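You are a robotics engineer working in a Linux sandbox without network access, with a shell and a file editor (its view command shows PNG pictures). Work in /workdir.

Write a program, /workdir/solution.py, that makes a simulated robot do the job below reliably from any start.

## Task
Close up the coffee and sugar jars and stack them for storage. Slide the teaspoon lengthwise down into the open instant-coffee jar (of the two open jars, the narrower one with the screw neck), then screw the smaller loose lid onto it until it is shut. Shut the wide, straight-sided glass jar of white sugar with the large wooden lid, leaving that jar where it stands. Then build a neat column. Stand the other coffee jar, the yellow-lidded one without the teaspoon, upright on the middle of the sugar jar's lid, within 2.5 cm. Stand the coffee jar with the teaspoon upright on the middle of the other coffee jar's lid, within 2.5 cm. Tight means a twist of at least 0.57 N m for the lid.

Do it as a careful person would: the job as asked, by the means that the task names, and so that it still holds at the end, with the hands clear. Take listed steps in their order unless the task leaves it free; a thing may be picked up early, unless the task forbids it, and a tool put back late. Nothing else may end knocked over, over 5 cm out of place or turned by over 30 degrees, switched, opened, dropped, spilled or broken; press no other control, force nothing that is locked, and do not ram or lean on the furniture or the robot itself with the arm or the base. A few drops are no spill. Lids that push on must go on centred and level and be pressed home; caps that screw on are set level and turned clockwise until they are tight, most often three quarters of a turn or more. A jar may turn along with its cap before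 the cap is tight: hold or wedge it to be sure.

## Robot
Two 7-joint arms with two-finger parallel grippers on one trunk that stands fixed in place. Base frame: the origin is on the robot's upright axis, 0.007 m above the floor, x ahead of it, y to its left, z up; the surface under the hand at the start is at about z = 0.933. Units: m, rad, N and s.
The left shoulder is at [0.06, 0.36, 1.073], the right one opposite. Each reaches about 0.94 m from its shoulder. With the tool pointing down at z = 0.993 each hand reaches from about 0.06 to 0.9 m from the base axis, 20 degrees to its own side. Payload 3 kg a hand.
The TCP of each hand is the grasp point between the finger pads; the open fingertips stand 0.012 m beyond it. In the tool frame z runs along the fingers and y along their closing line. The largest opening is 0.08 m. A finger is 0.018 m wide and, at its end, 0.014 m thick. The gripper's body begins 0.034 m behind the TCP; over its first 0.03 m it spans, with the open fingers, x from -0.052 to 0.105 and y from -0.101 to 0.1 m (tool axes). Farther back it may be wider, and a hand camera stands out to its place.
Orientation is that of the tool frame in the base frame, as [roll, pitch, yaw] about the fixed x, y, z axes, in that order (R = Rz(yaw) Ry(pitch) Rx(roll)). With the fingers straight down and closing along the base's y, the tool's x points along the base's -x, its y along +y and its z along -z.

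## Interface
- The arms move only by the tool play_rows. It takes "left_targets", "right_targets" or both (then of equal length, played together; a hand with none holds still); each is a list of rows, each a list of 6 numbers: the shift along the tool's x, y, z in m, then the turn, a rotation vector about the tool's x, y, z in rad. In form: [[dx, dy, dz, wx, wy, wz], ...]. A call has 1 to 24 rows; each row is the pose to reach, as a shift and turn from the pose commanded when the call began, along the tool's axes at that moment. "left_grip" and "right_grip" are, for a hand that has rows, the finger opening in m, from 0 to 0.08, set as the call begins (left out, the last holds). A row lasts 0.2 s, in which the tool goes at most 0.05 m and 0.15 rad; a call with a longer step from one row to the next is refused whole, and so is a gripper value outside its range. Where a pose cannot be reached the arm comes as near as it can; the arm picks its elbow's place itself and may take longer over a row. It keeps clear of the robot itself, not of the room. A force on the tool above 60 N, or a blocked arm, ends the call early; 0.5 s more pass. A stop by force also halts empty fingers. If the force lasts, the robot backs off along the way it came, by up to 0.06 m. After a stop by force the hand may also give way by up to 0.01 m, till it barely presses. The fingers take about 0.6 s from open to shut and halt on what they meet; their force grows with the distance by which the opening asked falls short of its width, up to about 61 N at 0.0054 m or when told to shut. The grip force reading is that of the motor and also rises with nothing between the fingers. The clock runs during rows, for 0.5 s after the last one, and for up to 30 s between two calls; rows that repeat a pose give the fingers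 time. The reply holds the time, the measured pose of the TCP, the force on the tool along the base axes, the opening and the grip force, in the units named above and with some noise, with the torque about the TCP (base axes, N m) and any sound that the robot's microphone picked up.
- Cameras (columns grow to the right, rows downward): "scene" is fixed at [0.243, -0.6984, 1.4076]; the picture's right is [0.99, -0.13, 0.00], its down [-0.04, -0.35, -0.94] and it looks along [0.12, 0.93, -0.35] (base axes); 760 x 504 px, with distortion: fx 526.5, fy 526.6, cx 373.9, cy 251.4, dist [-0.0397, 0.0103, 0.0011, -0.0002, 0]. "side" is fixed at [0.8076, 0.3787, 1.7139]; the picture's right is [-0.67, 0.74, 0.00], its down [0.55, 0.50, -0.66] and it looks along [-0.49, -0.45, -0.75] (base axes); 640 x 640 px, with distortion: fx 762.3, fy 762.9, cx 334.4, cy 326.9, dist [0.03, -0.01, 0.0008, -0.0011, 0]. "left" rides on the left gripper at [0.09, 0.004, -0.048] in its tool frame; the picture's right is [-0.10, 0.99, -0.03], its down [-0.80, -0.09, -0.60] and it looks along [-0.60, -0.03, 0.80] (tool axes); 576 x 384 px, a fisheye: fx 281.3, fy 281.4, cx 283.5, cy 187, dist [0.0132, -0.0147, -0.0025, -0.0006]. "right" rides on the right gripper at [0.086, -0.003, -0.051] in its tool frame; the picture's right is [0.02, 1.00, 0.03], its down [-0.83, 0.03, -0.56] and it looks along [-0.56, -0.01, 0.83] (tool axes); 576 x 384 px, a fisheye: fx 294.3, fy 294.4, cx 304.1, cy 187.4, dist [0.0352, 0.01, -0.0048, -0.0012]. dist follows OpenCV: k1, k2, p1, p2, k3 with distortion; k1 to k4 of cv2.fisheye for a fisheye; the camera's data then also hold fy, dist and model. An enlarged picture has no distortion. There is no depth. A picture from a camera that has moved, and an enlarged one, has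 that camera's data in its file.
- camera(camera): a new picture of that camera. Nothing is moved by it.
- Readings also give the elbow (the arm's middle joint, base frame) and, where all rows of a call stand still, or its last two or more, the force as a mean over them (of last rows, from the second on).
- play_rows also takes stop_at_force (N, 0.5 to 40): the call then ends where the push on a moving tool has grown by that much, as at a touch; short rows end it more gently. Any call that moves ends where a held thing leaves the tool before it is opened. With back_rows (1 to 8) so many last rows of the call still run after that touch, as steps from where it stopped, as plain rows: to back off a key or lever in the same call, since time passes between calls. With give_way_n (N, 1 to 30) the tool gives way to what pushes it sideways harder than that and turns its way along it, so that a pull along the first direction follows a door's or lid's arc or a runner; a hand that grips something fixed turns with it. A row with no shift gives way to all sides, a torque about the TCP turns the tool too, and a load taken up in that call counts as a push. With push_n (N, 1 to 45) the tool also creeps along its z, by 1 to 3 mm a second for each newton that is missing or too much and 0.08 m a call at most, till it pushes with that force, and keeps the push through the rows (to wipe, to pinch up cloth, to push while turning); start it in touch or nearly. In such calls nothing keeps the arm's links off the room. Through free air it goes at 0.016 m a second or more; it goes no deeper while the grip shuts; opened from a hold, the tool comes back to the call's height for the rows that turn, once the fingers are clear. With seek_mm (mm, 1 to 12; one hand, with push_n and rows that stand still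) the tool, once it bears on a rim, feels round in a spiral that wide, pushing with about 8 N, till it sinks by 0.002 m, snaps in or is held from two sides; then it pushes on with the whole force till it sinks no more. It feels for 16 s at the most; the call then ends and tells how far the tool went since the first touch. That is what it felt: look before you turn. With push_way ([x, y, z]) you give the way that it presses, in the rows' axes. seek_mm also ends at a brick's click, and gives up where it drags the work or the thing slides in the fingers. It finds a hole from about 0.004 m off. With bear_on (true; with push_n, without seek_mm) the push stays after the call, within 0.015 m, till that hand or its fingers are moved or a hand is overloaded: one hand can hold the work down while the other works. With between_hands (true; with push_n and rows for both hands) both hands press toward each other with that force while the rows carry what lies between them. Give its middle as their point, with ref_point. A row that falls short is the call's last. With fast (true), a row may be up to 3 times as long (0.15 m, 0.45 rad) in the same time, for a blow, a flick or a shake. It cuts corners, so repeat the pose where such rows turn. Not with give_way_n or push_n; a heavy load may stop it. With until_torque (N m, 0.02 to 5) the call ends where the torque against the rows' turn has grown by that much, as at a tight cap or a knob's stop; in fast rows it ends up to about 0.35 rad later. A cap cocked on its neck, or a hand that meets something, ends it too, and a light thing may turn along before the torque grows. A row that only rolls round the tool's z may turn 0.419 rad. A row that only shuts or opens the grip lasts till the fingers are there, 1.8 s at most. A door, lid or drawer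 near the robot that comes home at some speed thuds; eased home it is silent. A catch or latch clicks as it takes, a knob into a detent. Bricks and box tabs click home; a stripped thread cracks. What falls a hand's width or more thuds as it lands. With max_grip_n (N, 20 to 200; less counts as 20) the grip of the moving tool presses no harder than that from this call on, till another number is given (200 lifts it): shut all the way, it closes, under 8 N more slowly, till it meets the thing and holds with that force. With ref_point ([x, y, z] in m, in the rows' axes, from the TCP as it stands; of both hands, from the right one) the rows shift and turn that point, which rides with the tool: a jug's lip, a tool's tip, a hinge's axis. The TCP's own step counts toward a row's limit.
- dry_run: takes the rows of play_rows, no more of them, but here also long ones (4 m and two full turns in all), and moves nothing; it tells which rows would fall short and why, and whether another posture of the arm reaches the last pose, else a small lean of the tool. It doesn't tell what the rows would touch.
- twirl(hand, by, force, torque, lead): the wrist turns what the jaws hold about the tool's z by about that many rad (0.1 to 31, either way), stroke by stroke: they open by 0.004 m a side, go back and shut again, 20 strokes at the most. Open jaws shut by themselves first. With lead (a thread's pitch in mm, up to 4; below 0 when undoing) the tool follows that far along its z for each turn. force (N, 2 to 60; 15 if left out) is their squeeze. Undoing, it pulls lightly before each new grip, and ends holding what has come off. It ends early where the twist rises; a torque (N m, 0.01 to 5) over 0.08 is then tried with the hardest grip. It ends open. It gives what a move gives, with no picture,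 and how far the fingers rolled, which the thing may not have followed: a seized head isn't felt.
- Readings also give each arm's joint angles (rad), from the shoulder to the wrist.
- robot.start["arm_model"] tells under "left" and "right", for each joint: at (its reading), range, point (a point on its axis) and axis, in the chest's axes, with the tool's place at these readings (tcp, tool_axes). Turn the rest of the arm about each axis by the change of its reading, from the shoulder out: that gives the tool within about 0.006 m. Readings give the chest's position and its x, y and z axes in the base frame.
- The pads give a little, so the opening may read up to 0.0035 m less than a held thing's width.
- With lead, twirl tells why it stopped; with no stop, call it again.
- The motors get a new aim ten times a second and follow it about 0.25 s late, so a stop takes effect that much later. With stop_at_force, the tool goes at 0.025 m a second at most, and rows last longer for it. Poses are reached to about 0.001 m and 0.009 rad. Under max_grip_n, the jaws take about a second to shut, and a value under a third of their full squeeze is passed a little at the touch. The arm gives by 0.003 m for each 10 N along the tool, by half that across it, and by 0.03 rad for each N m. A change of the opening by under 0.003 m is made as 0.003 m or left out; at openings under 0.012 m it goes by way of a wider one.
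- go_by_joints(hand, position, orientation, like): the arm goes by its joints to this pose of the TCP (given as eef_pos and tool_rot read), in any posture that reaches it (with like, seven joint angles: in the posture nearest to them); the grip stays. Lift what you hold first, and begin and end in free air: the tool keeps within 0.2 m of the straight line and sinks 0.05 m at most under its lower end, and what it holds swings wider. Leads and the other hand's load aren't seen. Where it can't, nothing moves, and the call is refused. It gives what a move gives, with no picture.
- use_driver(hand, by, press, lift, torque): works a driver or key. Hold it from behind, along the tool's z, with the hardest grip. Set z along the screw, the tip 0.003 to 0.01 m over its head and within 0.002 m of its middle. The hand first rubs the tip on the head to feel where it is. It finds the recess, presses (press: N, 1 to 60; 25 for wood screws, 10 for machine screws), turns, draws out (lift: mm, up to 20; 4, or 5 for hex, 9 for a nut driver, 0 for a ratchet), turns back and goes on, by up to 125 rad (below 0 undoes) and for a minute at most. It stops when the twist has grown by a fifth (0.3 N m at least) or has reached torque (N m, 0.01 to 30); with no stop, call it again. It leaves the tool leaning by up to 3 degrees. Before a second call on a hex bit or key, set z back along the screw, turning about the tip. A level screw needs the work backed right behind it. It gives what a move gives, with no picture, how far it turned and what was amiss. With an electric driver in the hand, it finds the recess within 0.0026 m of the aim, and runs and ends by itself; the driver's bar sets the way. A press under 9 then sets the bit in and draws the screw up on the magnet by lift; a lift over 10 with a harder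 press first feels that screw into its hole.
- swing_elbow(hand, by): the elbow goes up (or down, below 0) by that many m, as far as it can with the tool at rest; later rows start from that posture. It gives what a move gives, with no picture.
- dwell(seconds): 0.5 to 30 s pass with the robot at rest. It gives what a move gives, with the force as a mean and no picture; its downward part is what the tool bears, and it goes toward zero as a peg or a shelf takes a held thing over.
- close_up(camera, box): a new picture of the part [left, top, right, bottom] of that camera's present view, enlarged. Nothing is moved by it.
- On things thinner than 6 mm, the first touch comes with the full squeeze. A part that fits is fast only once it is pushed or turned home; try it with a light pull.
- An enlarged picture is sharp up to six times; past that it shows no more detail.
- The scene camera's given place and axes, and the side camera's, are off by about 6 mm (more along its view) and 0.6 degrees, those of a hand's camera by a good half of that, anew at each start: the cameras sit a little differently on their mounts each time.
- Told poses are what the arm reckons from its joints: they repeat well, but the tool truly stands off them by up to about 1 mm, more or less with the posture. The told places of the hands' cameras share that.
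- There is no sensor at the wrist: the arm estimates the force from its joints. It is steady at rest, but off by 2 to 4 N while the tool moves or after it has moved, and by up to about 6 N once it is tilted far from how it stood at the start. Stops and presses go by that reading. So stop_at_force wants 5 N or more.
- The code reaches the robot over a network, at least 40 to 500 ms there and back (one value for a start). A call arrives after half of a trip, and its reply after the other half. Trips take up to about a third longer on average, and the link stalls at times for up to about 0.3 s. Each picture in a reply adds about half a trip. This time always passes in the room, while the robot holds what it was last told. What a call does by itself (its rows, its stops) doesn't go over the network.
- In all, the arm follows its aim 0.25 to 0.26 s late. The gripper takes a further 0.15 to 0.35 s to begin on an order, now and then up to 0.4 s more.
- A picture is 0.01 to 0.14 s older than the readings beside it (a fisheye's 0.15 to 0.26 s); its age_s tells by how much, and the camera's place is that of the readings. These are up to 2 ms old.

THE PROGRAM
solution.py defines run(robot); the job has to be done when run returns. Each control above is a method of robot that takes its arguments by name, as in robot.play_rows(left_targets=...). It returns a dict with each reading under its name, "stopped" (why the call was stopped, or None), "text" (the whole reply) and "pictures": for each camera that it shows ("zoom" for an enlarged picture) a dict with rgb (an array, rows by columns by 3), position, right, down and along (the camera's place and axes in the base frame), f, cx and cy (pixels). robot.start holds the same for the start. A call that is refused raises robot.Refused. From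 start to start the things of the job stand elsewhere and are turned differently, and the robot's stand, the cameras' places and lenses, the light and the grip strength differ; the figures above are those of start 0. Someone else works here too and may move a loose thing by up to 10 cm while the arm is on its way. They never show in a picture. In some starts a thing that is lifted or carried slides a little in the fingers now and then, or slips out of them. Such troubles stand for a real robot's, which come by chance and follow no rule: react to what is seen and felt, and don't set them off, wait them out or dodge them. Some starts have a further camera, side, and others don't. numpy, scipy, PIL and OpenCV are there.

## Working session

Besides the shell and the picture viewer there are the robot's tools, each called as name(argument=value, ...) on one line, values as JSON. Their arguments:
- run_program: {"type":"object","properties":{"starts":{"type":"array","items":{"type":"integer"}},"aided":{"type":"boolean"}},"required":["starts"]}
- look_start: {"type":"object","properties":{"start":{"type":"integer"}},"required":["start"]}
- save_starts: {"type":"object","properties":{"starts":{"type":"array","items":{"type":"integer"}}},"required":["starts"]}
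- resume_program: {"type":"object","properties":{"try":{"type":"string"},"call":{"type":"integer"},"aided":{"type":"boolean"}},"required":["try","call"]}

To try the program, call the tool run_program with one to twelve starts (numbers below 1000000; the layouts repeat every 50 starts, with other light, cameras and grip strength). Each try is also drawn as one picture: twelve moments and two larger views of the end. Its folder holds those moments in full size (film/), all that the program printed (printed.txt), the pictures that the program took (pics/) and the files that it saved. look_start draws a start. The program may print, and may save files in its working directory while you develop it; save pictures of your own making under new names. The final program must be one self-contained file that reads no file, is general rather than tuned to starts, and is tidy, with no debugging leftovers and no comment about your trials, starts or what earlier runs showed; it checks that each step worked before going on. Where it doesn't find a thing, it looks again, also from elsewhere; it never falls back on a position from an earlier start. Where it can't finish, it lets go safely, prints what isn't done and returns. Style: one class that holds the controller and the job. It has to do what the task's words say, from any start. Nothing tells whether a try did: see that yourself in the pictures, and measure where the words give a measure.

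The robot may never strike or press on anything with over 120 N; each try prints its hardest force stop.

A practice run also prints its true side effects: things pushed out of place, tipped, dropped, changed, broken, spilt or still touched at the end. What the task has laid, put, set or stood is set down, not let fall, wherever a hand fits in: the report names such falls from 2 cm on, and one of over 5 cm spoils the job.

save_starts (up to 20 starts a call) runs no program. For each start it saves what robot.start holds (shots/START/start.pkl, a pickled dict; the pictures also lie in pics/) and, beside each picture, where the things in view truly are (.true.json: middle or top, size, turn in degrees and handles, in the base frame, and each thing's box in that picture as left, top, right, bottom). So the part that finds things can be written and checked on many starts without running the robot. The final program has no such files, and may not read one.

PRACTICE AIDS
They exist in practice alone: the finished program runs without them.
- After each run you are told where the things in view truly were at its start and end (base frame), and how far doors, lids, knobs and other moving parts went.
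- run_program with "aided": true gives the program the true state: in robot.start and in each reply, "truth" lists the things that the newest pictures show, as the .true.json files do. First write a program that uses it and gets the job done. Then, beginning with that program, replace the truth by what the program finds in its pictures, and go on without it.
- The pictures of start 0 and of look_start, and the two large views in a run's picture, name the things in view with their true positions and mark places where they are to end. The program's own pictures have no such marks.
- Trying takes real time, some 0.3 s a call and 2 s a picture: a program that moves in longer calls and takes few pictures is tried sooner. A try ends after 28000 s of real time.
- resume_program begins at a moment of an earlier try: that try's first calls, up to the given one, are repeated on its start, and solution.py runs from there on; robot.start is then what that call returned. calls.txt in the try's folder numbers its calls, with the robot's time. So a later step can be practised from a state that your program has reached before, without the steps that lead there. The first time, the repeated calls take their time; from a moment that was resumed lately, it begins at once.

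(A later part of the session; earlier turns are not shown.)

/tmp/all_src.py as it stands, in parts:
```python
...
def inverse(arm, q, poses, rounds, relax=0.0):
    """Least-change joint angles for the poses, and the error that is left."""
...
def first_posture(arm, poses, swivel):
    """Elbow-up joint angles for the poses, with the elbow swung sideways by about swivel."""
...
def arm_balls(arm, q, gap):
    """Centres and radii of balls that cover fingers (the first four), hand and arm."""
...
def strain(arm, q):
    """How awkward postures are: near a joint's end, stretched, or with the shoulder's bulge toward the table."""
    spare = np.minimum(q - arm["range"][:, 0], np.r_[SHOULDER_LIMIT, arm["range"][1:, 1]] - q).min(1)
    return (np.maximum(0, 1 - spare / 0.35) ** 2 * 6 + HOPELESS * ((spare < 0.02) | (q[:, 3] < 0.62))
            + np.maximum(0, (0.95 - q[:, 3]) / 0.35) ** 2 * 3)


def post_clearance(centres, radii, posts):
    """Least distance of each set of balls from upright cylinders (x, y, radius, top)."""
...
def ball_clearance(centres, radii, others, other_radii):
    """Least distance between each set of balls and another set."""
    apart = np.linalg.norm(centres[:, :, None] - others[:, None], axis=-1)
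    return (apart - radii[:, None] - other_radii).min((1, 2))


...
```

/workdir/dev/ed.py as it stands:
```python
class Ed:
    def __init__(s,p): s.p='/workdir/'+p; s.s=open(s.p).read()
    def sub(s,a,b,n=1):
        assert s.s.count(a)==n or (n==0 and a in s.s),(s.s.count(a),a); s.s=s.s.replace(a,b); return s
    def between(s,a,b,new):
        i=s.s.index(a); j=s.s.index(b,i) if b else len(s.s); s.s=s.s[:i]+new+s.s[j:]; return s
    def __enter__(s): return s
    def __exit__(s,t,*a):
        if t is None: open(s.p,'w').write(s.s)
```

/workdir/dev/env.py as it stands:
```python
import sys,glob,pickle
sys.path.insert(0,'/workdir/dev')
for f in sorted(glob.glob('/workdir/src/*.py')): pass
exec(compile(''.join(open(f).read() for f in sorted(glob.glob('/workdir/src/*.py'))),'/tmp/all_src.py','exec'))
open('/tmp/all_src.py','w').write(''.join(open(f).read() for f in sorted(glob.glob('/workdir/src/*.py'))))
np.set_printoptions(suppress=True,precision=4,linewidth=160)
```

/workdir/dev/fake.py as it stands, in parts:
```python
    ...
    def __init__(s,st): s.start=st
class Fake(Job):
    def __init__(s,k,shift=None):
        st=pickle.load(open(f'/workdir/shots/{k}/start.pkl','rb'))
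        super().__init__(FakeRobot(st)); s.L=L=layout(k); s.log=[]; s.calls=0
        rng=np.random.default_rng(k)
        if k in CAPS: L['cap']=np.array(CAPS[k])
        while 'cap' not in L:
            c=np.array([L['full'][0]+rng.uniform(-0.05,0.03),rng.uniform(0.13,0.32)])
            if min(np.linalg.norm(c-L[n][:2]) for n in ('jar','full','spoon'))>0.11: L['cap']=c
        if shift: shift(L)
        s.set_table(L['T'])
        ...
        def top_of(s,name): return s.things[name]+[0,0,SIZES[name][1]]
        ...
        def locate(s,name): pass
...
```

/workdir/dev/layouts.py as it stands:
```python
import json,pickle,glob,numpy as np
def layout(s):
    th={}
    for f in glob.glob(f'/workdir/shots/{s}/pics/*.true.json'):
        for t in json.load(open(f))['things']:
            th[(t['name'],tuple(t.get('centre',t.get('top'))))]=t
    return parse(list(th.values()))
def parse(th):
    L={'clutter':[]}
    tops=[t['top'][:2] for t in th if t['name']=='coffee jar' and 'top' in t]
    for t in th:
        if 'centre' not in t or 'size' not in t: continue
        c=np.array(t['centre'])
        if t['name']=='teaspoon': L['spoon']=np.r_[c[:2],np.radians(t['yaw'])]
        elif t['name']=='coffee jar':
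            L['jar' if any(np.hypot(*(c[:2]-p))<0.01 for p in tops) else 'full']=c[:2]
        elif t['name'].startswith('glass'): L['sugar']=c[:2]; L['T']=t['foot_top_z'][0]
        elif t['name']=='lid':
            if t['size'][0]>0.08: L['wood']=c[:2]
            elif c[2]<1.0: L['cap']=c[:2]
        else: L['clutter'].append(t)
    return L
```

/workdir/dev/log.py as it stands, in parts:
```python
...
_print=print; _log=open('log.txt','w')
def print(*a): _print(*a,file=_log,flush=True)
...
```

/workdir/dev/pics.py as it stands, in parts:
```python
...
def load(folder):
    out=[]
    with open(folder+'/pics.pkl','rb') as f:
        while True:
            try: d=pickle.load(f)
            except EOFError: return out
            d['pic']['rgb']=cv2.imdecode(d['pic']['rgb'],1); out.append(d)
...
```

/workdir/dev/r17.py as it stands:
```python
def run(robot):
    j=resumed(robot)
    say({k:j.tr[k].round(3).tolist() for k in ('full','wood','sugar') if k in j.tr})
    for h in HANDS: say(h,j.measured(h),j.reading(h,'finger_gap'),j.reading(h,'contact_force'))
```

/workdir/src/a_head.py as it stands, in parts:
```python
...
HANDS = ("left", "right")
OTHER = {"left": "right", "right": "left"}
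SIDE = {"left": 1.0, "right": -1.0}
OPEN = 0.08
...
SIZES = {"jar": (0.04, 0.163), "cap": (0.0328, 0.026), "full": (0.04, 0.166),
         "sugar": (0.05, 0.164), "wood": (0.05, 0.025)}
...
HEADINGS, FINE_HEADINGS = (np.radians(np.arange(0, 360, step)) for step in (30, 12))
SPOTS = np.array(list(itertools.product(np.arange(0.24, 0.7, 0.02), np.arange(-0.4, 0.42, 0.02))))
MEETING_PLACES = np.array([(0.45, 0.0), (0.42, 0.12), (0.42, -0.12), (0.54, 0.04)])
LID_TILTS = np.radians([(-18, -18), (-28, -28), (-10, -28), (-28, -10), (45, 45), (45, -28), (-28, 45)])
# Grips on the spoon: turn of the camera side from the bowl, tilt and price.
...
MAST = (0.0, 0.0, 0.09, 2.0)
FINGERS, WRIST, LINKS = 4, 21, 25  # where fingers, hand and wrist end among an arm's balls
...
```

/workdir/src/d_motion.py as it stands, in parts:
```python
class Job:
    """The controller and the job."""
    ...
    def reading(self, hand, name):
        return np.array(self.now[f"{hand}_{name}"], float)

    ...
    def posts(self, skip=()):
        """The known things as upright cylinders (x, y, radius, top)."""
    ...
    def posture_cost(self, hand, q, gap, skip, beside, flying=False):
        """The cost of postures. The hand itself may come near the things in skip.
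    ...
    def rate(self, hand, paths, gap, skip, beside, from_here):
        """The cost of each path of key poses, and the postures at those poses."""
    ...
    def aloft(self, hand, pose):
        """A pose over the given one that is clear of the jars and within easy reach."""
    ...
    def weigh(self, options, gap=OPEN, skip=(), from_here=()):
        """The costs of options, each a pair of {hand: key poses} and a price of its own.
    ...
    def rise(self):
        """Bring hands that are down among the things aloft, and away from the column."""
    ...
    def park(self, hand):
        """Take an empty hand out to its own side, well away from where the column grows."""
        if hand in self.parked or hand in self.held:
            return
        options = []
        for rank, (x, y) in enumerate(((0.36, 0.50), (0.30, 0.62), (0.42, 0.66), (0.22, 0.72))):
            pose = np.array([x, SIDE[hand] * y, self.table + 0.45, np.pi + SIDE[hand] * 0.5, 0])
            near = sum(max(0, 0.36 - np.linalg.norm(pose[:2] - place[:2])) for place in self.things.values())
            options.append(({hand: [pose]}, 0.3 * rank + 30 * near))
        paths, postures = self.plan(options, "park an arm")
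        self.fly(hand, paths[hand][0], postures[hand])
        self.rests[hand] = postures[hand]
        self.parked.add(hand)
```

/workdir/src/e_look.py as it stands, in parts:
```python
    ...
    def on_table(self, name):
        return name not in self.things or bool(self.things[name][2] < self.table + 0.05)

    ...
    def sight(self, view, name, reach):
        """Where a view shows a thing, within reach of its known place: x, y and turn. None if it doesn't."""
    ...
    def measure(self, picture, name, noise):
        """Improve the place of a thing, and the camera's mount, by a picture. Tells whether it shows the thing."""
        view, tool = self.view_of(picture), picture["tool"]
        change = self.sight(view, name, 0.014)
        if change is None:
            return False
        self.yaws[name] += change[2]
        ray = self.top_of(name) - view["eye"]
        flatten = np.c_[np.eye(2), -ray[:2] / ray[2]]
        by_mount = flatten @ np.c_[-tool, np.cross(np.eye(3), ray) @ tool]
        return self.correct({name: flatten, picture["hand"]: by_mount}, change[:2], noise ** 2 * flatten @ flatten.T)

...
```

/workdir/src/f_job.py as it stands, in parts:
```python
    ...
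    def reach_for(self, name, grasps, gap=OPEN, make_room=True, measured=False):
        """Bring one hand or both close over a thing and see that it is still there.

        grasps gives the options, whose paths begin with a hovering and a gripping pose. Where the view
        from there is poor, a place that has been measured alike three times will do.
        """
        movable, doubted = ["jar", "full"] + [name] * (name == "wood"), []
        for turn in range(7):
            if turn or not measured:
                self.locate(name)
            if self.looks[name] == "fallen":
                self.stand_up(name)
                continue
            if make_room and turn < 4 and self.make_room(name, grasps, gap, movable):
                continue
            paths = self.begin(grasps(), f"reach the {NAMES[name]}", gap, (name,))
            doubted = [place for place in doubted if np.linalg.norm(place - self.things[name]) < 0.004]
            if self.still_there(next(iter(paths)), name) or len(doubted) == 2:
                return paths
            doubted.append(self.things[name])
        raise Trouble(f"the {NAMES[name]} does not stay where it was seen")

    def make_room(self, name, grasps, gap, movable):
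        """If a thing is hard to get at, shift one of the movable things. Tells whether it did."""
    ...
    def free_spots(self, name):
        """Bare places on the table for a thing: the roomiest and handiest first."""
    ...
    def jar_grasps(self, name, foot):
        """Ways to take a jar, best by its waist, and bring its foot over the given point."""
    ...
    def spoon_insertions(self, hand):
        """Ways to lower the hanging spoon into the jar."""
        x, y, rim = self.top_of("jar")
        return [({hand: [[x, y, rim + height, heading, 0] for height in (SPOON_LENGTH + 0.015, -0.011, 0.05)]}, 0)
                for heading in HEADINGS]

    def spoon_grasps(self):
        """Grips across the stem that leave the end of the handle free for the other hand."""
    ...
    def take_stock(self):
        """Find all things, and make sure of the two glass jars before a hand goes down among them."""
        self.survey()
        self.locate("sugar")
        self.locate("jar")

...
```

```bash
cd /workdir && python3 - <<'E'
import sys,os,json; sys.path.insert(0,'dev')
from layouts import *
np.set_printoptions(suppress=True,precision=2,linewidth=170)
print(np.sort([layout(k)['wood'][0] for k in range(50)]))
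print(np.sort([layout(k)['full'][0] for k in range(50)]))
P=np.array([json.load(open(f))['position'] for c in ('scene','side') for f in glob.glob(f'shots/*/pics/000_{c}.json')])
d=np.min([np.linalg.norm(P-[0.06,s*.36,1.07],axis=1) for s in (1,-1)],0)
print(len(P)); print(P[np.argsort(d)[:14]].round(2).tolist(), np.sort(d)[:14])
E
```

```text
[0.25 0.27 0.28 0.28 0.28 0.28 0.28 0.28 0.29 0.29 0.3  0.3  0.3  0.3  0.31 0.31 0.31 0.31 0.32 0.32 0.32 0.32 0.32 0.33 0.33 0.33 0.33 0.33 0.33 0.33 0.34 0.34 0.34
 0.34 0.34 0.35 0.35 0.36 0.37 0.41 0.42 0.46 0.46 0.48 0.49 0.5  0.51 0.52 0.6  0.68]
[0.47 0.49 0.49 0.49 0.49 0.49 0.5  0.5  0.51 0.51 0.51 0.52 0.53 0.53 0.53 0.53 0.53 0.54 0.54 0.54 0.54 0.55 0.55 0.55 0.55 0.55 0.56 0.56 0.56 0.56 0.56 0.56 0.57
 0.58 0.58 0.58 0.58 0.59 0.59 0.65 0.66 0.69 0.69 0.71 0.72 0.72 0.73 0.79 0.8  0.87]
306
[[0.04, -0.66, 1.33], [-0.03, 0.62, 1.35], [0.06, -0.62, 1.38], [-0.03, 0.66, 1.33], [0.06, -0.61, 1.39], [0.01, -0.66, 1.35], [-0.0, -0.66, 1.36], [0.14, 0.63, 1.41], [0.13, -0.66, 1.39], [0.06, 0.71, 1.35], [0.05, -0.74, 1.31], [0.07, -0.74, 1.31], [0.13, 0.62, 1.44], [0.15, -0.75, 1.31]] [0.4  0.4  0.4  0.41 0.41 0.41 0.42 0.44 0.45 0.45 0.45 0.45 0.46 0.46]
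```

```bash
cd /workdir && python3 - <<'E'
import sys; sys.path.insert(0,'dev')
from ed import Ed
with Ed('dev/fake.py') as e: e.sub("class Fake(Job):\n","class Fake(Job):\n    n=''\n")
with Ed('dev/layouts.py') as e:
    e.sub("""tops=[t['top'][:2] for t in th if t['name']=='coffee jar' and 'top' in t]""","""tops=[t['centre'][:2] for t in th if t['name']=='lid' and 'centre' in t and t['centre'][2]>1.03]""")
    e.sub("""L['jar' if any(np.hypot(*(c[:2]-p))<0.01 for p in tops) else 'full']""","""L['full' if any(np.hypot(*(c[:2]-p))<0.01 for p in tops) else 'jar']""")
E
time timeout 550 python3 dev/fake.py 0-50 > /tmp/f0.txt 2>&1; grep -v " ok | $" /tmp/f0.txt | cut -c1-190
```

```text
2 e0.25 ok | arm:64 arm:64 teaspoon:9
5 e0.22 ok | SHIFT-jar
6 e0.22 ok | DRAG
7 e0.16 ok | teaspoon:12 DRAG
9 e0.43 ok | unseen-jar:50 SHIFT-jar DRAG
10 e0.18 ok | DRAG
11 e0.45 ok | unseen-cap:50 unseen-sugar:50 DRAG
12 e0.23 ok | unseen-full:50
13 e0.41 ok | unseen-sugar:50 DRAG
15 e0.24 ok | DRAG
16 e0.21 ok | DRAG
19 e0.16 ok | DRAG
20 e0.18 ok | DRAG
22 e0.22 ok | SHIFT-jar
24 e0.41 ok | SHIFT-jar
26 e0.24 ok | DRAG arm:9
27 e0.14 ok | DRAG
29 e0.20 ok | teaspoon:10
30 e0.24 ok | unseen-full:50 DRAG
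32 e0.28 ok | unseen-cap:50
33 e0.19 ok | SHIFT-jar
35 e0.24 ok | DRAG
36 e0.17 ok | DRAG clutter 0.003 ('spray bottle', 'hold the jar with both hands')
real	9m10.010s
user	0m0.296s
sys	0m0.064s
```

```bash
cd /workdir && cat > /tmp/d40.py <<'E'
import sys; sys.argv=['x']; __name__='m'
exec(open('/workdir/dev/fake.py').read())
j=Fake(40); j.take_stock(); j.locate('spoon'); j.rise()
_print(j.fixed_cameras, j.things)
for h in HANDS:
    _print(h,'insert',j.weigh(j.spoon_insertions(h),0.02,('jar',))[0].round(0))
o=j.spoon_grasps(); c=j.weigh([(p,0) for p,_ in o],0.035,('spoon',))[0]; _print(c.reshape(6,7).round(0))
for sp in j.free_spots('jar')[:3]: _print(sp, j.weigh(j.jar_grasps('jar',sp),OPEN,('jar',))[0].min())
_print(j.log)
E
python3 /tmp/d40.py; cat dev/why.py
```

```text
[[ 0.0523 -1.0556  1.4553]
 [ 0.6521 -0.4025  1.7729]] {'wood': array([ 0.326, -0.113,  0.933]), 'cap': array([0.5874, 0.2617, 0.933 ]), 'full': array([0.579, 0.065, 0.933]), 'sugar': array([0.458, 0.061, 0.933]), 'jar': array([0.238, 0.134, 0.933]), 'spoon': array([ 0.324, -0.027,  0.933])}
left insert [  1.   1.   1.   1.   1.   1.   1.   1.   0. 101.   7.   1.]
right insert [0. 0. 0. 4. 2. 0. 0. 0. 0. 0. 0. 0.]
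[[100. 100. 100. 100. 100. 100. 100.]
 [100. 100. 100. 100. 100. 100. 100.]
 [100. 100. 100. 100. 100. 100. 100.]
 [101. 101. 101. 101. 100. 100. 100.]
 [101. 101. 101. 101. 100. 100. 100.]
 [101. 101. 101. 101. 100. 100. 100.]]
[0.28  0.4   0.933] 2.840988933067489
[0.28  0.34  0.933] 2.840988933067489
[ 0.6   -0.34   0.933] 6.1697866720524415
[('look at the table', np.float64(0.16053217385639926)), ('look at the table', np.float64(0.2363898394216726)), ('look at the table', np.float64(1.18723592285948)), ('look at the table', np.float64(1.286292050992302)), ('look at the table', np.float64(0.27582548649867955)), ('look at the table', np.float64(0.2357053256265033)), ('look at the table', np.float64(0.6693104461565116)), ('look at the table', np.float64(0.974686308838348)), ('look at the table', np.float64(0.7487711669509887)), ('look at the table', np.float64(0.9412699728437168)), ('look at the table', np.float64(0.6174996786620859)), ('look at the table', np.float64(0.8385073524304424))]
import sys; sys.path.insert(0,'/workdir/dev')
import fake; from fake import *
from collections import Counter
def terms(s,hand,q,gap,skip,beside):
    arm=s.arms[hand]; c,r=arm_balls(arm,q,gap); ob=[(*arm["points"][0][:2], 0.09, arm["points"][0][2] + 0.09)]
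    t={'base':post_clearance(c[:,:LINKS],r[:LINKS],ob) if 0 else min(post_clearance(c[:,:WRIST],r[:WRIST],ob),post_clearance(c[:,WRIST:LINKS],r[WRIST:LINKS],ob)),'table':(c[:,WRIST:,2]-r[WRIST:]).min(1)-s.table,'cam':ball_clearance(c,r,s.fixed_cameras[None],0.07)}
    for n in SIZES:
        if n in s.things and n not in s.held.values():
            p=[(*s.things[n][:2],SIZES[n][0],s.top_of(n)[2])]; k=WRIST if n in skip else 0
            t[n]=post_clearance(c[:,k:],r[k:],p)
    if beside is not None: t['other']=ball_clearance(c,r,arm_balls(s.arms[OTHER[hand]],beside[None],gap)[0][:,4:],r[4:])
    return {k:float(v[0]) for k,v in t.items()}
old=Job.plan
def plan(s,options,purpose,gap=OPEN,skip=(),from_here=()):
    try: return old(s,options,purpose,gap,skip,from_here)
    except Trouble:
        print('FAIL',purpose,{k:v[:2].round(2).tolist() for k,v in s.things.items()},s.held)
        for hand in HANDS:
            P=np.array([o[0][hand] for o in options if hand in o[0]],float)
            if not len(P): continue
            other=OTHER[hand]; beside=(s.reading(other,'joint angles') if other in s.held else s.rests.get(other)) if len(options[0][0])==1 else None
            cost,Q=s.rate(hand,P,gap,skip,beside,hand in from_here); C=Counter()
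            for c,q,p in zip(cost,Q,P):
                why='ok' if c<50 else 'flight?'
                if c>=50:
                  for k in range(len(q)):
                    t=terms(s,hand,q[k:k+1],gap,skip,beside); m=min(t,key=t.get)
                    if t[m]<0.004: why=f'{m}@{k}'; break
                    if inverse(s.arms[hand],q[k:k+1],p[k:k+1],0)[1][0]>0.002: why=f'reach@{k}'; break
                C[why]+=1
            print('  ',hand,dict(C))
        raise
Job.plan=plan
for a in sys.argv[1:]: print(one(int(a)))
```

```bash
cd /workdir && cat > dev/why.py <<'E'
import sys; ARGS=sys.argv[1:]; __name__='m'
exec(open('/workdir/dev/fake.py').read())
from collections import Counter
def terms(s,hand,q,gap,skip,beside):
    arm=s.arms[hand]; c,r=arm_balls(arm,q,gap); x,y,z=arm["points"][0]; ob=[(x,y,0.09,z+0.09),(x,-y,.13,z+.07),MAST]
    t={'base':post_clearance(c[:,:LINKS],r[:LINKS],ob),'table':(c[:,LINKS:,2]-r[LINKS:]).min(1)-s.table,'cam':ball_clearance(c,r,s.fixed_cameras[None],0.07)}
    for n in SIZES:
        if n in s.things and n not in s.held.values():
            p=[(*s.things[n][:2],SIZES[n][0],s.top_of(n)[2])]
            if n not in skip: t[n+'-hand']=post_clearance(c[:,:WRIST],r[:WRIST],p)
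            t[n+'-arm']=post_clearance(c[:,WRIST:],r[WRIST:],p)
    if beside is not None: t['other']=ball_clearance(c,r,arm_balls(s.arms[OTHER[hand]],beside[None],gap)[0][:,4:],r[4:])
    return {k:float(v[0]) for k,v in t.items()}
old=Job.plan
def plan(s,options,purpose,gap=OPEN,skip=(),from_here=()):
    try: return old(s,options,purpose,gap,skip,from_here)
    except Trouble:
        _print('FAIL',purpose,{k:v[:2].round(2).tolist() for k,v in s.things.items()},s.held,s.fixed_cameras.round(2).tolist())
        for hand in HANDS:
            P=[o[0][hand] for o in options if hand in o[0]]
            if not len(P): continue
            if not from_here: P=[[s.aloft(hand,p[0]),*p,s.aloft(hand,p[-1])] for p in P]
            P=np.array(P,float)
            other=OTHER[hand]; beside=(s.reading(other,'joint angles') if other in s.held else s.rests.get(other)) if len(options[0][0])==1 else None
            cost,Q=s.rate(hand,P,gap,skip,beside,hand in from_here); C=Counter()
            for c,q,p in zip(cost,Q,P):
                why='ok' if c<50 else 'flight?'
                if c>=50:
                  for k in range(len(q)):
                    t=terms(s,hand,q[k:k+1],gap,skip,beside); m=min(t,key=t.get)
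                    if inverse(s.arms[hand],q[k:k+1],p[k:k+1],0)[1][0]>0.002: why=f'reach@{k}'; break
                    if strain(s.arms[hand],q[k:k+1])[0]>=100: why=f'strain@{k}'; break
                    if t[m]<0.004: why=f'{m}@{k}'; break
                C[why]+=1
            _print('  ',hand,dict(C.most_common(7)),'price',round(min(o[1] for o in options if hand in o[0])))
        if purpose!='look at the table': raise KeyboardInterrupt
        raise
Job.plan=plan
for a in ARGS:
    try: Fake(int(a)).run()
    except KeyboardInterrupt: pass
E
python3 dev/why.py 40 46 2
```

```text
FAIL reach the teaspoon {'wood': [0.33, -0.11], 'cap': [0.59, 0.26], 'full': [0.58, 0.06], 'sugar': [0.46, 0.06], 'jar': [0.24, 0.13], 'spoon': [0.32, -0.03]} {} [[0.05, -1.06, 1.46], [0.65, -0.4, 1.77]]
   left {'strain@0': 21} price 0
   right {'strain@0': 21} price 0
FAIL park an arm {} {} [[-0.02, -0.86, 1.59], [0.19, 0.54, 1.62]]
   left {'cam@0': 4} price 0
FAIL park an arm {} {} [[0.81, 0.6, 1.35], [0.25, 0.65, 1.61]]
   left {'cam@0': 3, 'flight?': 1} price 0
```

```bash
cd /workdir && cat > /tmp/d40.py <<'E'
import sys; sys.argv=['x']; __name__='m'
exec(open('/workdir/dev/fake.py').read())
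j=Fake(40); j.take_stock(); j.locate('spoon'); j.rise()
o=j.spoon_grasps()
for i in (0,5,21,26):
    (h,p),=o[i][0].items(); a=j.aloft(h,p[0]); _print(h,a)
    q,m=first_posture(j.arms[h],np.array([a]*3),np.array([0,-.7,.7])); _print(q.round(2),m.round(3),strain(j.arms[h],q))
_print(j.arms['left']['range'].T)
E
python3 /tmp/d40.py
```

```text
left [ 0.344  -0.0267  1.233  -3.1241  0.    ]
[[ 0.92 -0.25  0.02  1.93  0.    1.46  0.95]
 [ 1.55 -0.3  -0.52  1.93 -0.15  1.47  1.08]
 [ 0.19 -0.32  0.63  1.93  0.19  1.48  0.79]] [0. 0. 0.] [  0.0112 120.6946   0.    ]
left [ 0.3458 -0.0266  1.233   0.0175  0.52  ]
[[ 1.06 -0.41  0.03  2.18 -0.49  1.16 -1.89]
 [ 1.64 -0.45 -0.44  2.16 -0.71  1.29 -1.73]
 [ 0.35 -0.52  0.6   2.2  -0.15  1.07 -2.14]] [0. 0. 0.] [  1.1937 126.7708   0.    ]
right [ 0.344  -0.0267  1.233  -3.1241  0.    ]
[[ 0.84 -0.38  0.02  2.05  0.01  1.47  0.84]
 [ 1.5  -0.44 -0.5   2.05 -0.21  1.49  1.04]
 [ 0.12 -0.48  0.59  2.04  0.26  1.51  0.61]] [0. 0. 0.] [  0.     117.4497   0.    ]
right [ 0.3458 -0.0266  1.233   0.0175  0.52  ]
[[ 0.98 -0.56  0.03  2.32 -0.46  1.13 -2.  ]
 [ 1.57 -0.62 -0.41  2.29 -0.74  1.3  -1.79]
 [ 0.33 -0.68  0.52  2.34 -0.05  1.04 -2.32]] [0. 0. 0.] [  0.3451 122.0389   0.    ]
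[[-2.8623 -1.7279 -2.8623  0.1047 -2.8623 -0.576  -3.6477]
 [ 2.8623  1.7279  2.8623  3.0369  2.8623  3.1241  2.0769]]
```

```bash
cd /workdir && python3 - <<'E'
import sys; sys.path.insert(0,'dev')
from ed import Ed
with Ed('dev/why.py') as e:
    e.sub("""            cost,Q=s.rate(hand,P,gap,skip,beside,hand in from_here); C=Counter()
""","""            C=Counter(); fp=first_posture; cost=[]; Q=[]
            for sw in (0,-.7,.7):
                globals()['first_posture']=lambda a,p,w: fp(a,p,0*w+sw)
                c,q=s.rate(hand,P,gap,skip,beside,hand in from_here); cost+=list(c); Q+=list(q)
            globals()['first_posture']=fp; P=np.tile(P,(3,1,1))
""")
E
python3 dev/why.py 40
```

```text
FAIL reach the teaspoon {'wood': [0.33, -0.11], 'cap': [0.59, 0.26], 'full': [0.58, 0.06], 'sugar': [0.46, 0.06], 'jar': [0.24, 0.13], 'spoon': [0.32, -0.03]} {} [[0.05, -1.06, 1.46], [0.65, -0.4, 1.77]]
   left {'wood-hand@2': 24, 'strain@0': 21, 'reach@2': 9, 'jar-arm@2': 9} price 0
   right {'wood-hand@2': 42, 'strain@0': 21} price 0
```

```bash
cd /workdir && cat > /tmp/d40.py <<'E'
import sys; sys.argv=['x']; __name__='m'
exec(open('/workdir/dev/fake.py').read())
j=Fake(40); j.take_stock(); j.locate('spoon'); j.rise()
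o=j.spoon_grasps(); _print(j.posts(), j.table)
for i in (21,):
    (h,p),=o[i][0].items(); a=p[1]; _print(h,a)
    q,m=first_posture(j.arms[h],np.array([a]*3),np.array([0,-.7,.7]))
    c,r=arm_balls(j.arms[h],q[:1],0.035)
    for post in j.posts():
        d=np.array([post_clearance(c[:,k:k+1],r[k:k+1],[post])[0] for k in range(len(r))]); _print(np.round(post,3),d.argmin(),d.min().round(3),c[0,d.argmin()],r[d.argmin()])
    _print(j.posture_cost(h,q,0.035,('spoon',),None))
E
python3 /tmp/d40.py; grep -n "HAND_BALLS" -A4 src/a_head.py
```

```text
[(np.float64(0.458), np.float64(0.061), 0.05, np.float64(1.097)), (np.float64(0.238), np.float64(0.134), 0.04, np.float64(1.096)), (np.float64(0.326), np.float64(-0.113), 0.05, np.float64(0.9580000000000001)), (np.float64(0.579), np.float64(0.065), 0.04, np.float64(1.099)), (np.float64(0.5873918796211773), np.float64(0.26174884179235725), 0.0328, np.float64(0.9590000000000001))] 0.933
right [ 0.344  -0.0267  0.945  -3.1241  0.    ]
[0.458 0.061 0.05  1.097] 15 0.035 [0.3427 0.0473 1.028 ] 0.031
[0.238 0.134 0.04  1.096] 15 0.065 [0.3427 0.0473 1.028 ] 0.031
[ 0.326 -0.113  0.05   0.958] 3 -0.002 [ 0.3445 -0.0581  0.967 ] 0.014
[0.579 0.065 0.04  1.099] 16 0.152 [ 0.384 -0.026  1.008] 0.023
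[0.587 0.262 0.033 0.959] 10 0.266 [0.3426 0.0543 1.001 ] 0.025
[111.0364 229.1088 111.0364]
81:HAND_BALLS = np.array(
82-    [(0, y, -0.056, 0.025) for y in np.linspace(-0.081, 0.081, 7)]
83-    + [(0, y, -0.083, 0.031) for y in np.linspace(-0.074, 0.074, 5)]
84-    + [(-0.040, 0, -0.063, 0.023), (0.092, 0, -0.065, 0.022), (0.050, 0, -0.085, 0.014),
85-       (0, 0.07, -0.118, 0.030), (0, -0.07, -0.118, 0.030), (0, 0, -0.13, 0.048),
```

```bash
cd /workdir && cat > /tmp/e3.py <<'E'
import sys; sys.path.insert(0,'dev')
from ed import Ed
with Ed('src/a_head.py') as e:
    e.sub('np.arange(0.24, 0.7, 0.02)','np.arange(0.24, 0.78, 0.02)')
    e.sub('(0.42, -0.12), (0.54, 0.04)])\n','''(0.42, -0.12), (0.54, 0.04), (0.68, 0.02)])
PARKING_PLACES = ((0.36, 0.50), (0.30, 0.62), (0.42, 0.66), (0.22, 0.72), (0.06, 0.74), (0.52, 0.52), (0.4, 0.38))
''')
with Ed('src/d_motion.py') as e:
    e.sub('''        for rank, (x, y) in enumerate(((0.36, 0.50), (0.30, 0.62), (0.42, 0.66), (0.22, 0.72))):
            pose = np.array([x, SIDE[hand] * y, self.table + 0.45, np.pi + SIDE[hand] * 0.5, 0])
''','''        for (rank, (x, y)), lower in itertools.product(enumerate(PARKING_PLACES), (0, 0.11)):
            pose = np.array([x, SIDE[hand] * y, self.table + 0.45 - lower, np.pi + SIDE[hand] * 0.5, 0])
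''')
    e.sub('0.3 * rank + 30 * near','0.3 * rank + 30 * (near + lower)')
with Ed('src/e_look.py') as e:
    e.sub('change = self.sight(view, name, 0.014)','change = self.sight(view, name, 0.014 if self.on_table(name) else 0.044)')
with Ed('src/f_job.py') as e:
    e.sub('''        movable, doubted = ["jar", "full"] + [name] * (name == "wood"), []
''','''        doubted = []
''')
    e.sub('self.make_room(name, grasps, gap, movable):\n                continue','self.make_room(name, grasps, gap, ("jar", "full", "wood")):\n                continue')
E
python3 /tmp/e3.py; time timeout 560 python3 dev/fake.py 2 37-50 2>&1 | cut -c1-200
```

```text
2 e0.25 ok | teaspoon:9
37 e0.14 ok | cap:13
38 e0.27 ok | 
39 e0.24 ok | DRAG
40 e0.18 ok | DRAG
41 e0.24 ok | 
42 e0.34 ok | 
43 e0.25 ok-after  standing the jar with the teaspoon on top: a move ended early (out of reach) | SHIFT-jar
44 e0.41 ok | 
45 e0.22 ok | 
46 e0.57 FAIL  shutting the sugar jar: no clear way to reach the wooden lid | lid:99 lid:99 OFF {'jar', 'spoon'}
47 e0.21 ok | DRAG
48 e0.25 ok | DRAG
49 e0.33 FAIL  setting the cap on that jar: no clear way to reach the screw cap | SHIFT-jar cap:99 cap:99
real	7m17.192s
user	12m38.586s
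sys	0m5.258s
```

```bash
cd /workdir && ls && ls dev && wc -l src/* && cat dev/final.sh dev/mk.sh
```

```text
__pycache__
dev
log.txt
pics
runs
shots
solution.py
src
start0
view
aided.py
bare.pkl
base.py
data.py
ed.py
env.py
fake.py
final.sh
final_v1.py
final_v2.py
final_v3.py
kin.py
layouts.py
log.py
meas.py
mk.sh
mkspoon.py
mkspoon2.py
mont.py
montage.py
p1.py
p2.py
p3.py
p4.py
p5.py
p6.py
pics.py
plan1.py
r1.py
r10.py
r11.py
r12.py
r13.py
r14.py
r15.py
r16.py
r17.py
r2.py
r3.py
r4.py
r5.py
r6.py
r7.py
r8.py
r9.py
res.py
seeing.py
seg.sh
show.py
src_044
stress.py
stress2.py
surv.py
t_coarse.py
t_col.py
t_col2.py
t_col3.py
t_col4.py
t_fal.py
t_find.py
t_fine.py
t_gap.py
t_in.py
t_job.py
t_plan.py
t_rel.py
t_room.py
t_runner.py
t_sl.py
t_sp.py
t_sp2.py
t_sp3.py
t_sp4.py
t_sp5.py
t_spoon.py
t_spoon2.py
t_spoon3.py
t_spots.py
t_swap.py
t_waist.py
v_bare.py
v_clut.py
v_cues.py
v_hang.py
v_relief.py
v_scenes.py
v_sp3.py
v_spoon.py
v_sug.py
v_surv.py
v_tags.py
why.py
  155 src/a_head.py
  105 src/b_arm.py
  222 src/c_vision.py
  320 src/d_motion.py
  195 src/e_look.py
  567 src/f_job.py
    4 src/g_run.py
 1568 total
#!/bin/bash
cd /workdir
cat src/*.py | grep -v '^ *self\.\(note\|seen\|voted\|floor\)(\|^ *print("\(sunk\|torque\|heights\)"' | sed 's/\bsay(/print(/; s/Trouble {self.n} while/Trouble while/' > solution.py
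awk 'length>120{print FILENAME":"NR": "length": "$0}' solution.py
python -m pyflakes solution.py 2>/dev/null; python -m pycodestyle --max-line-length=120 solution.py 2>/dev/null; wc -l solution.py
#!/bin/bash
# usage: mk.sh extra.py...   (resume helper: includes ARM)
cd /workdir
( cat src/[a-f]_*.py dev/log.py; python3 -c "
import pickle;print('ARM=',pickle.load(open('shots/0/start.pkl','rb'))['arm_model'])"; cat "$@" ) > solution.py
```

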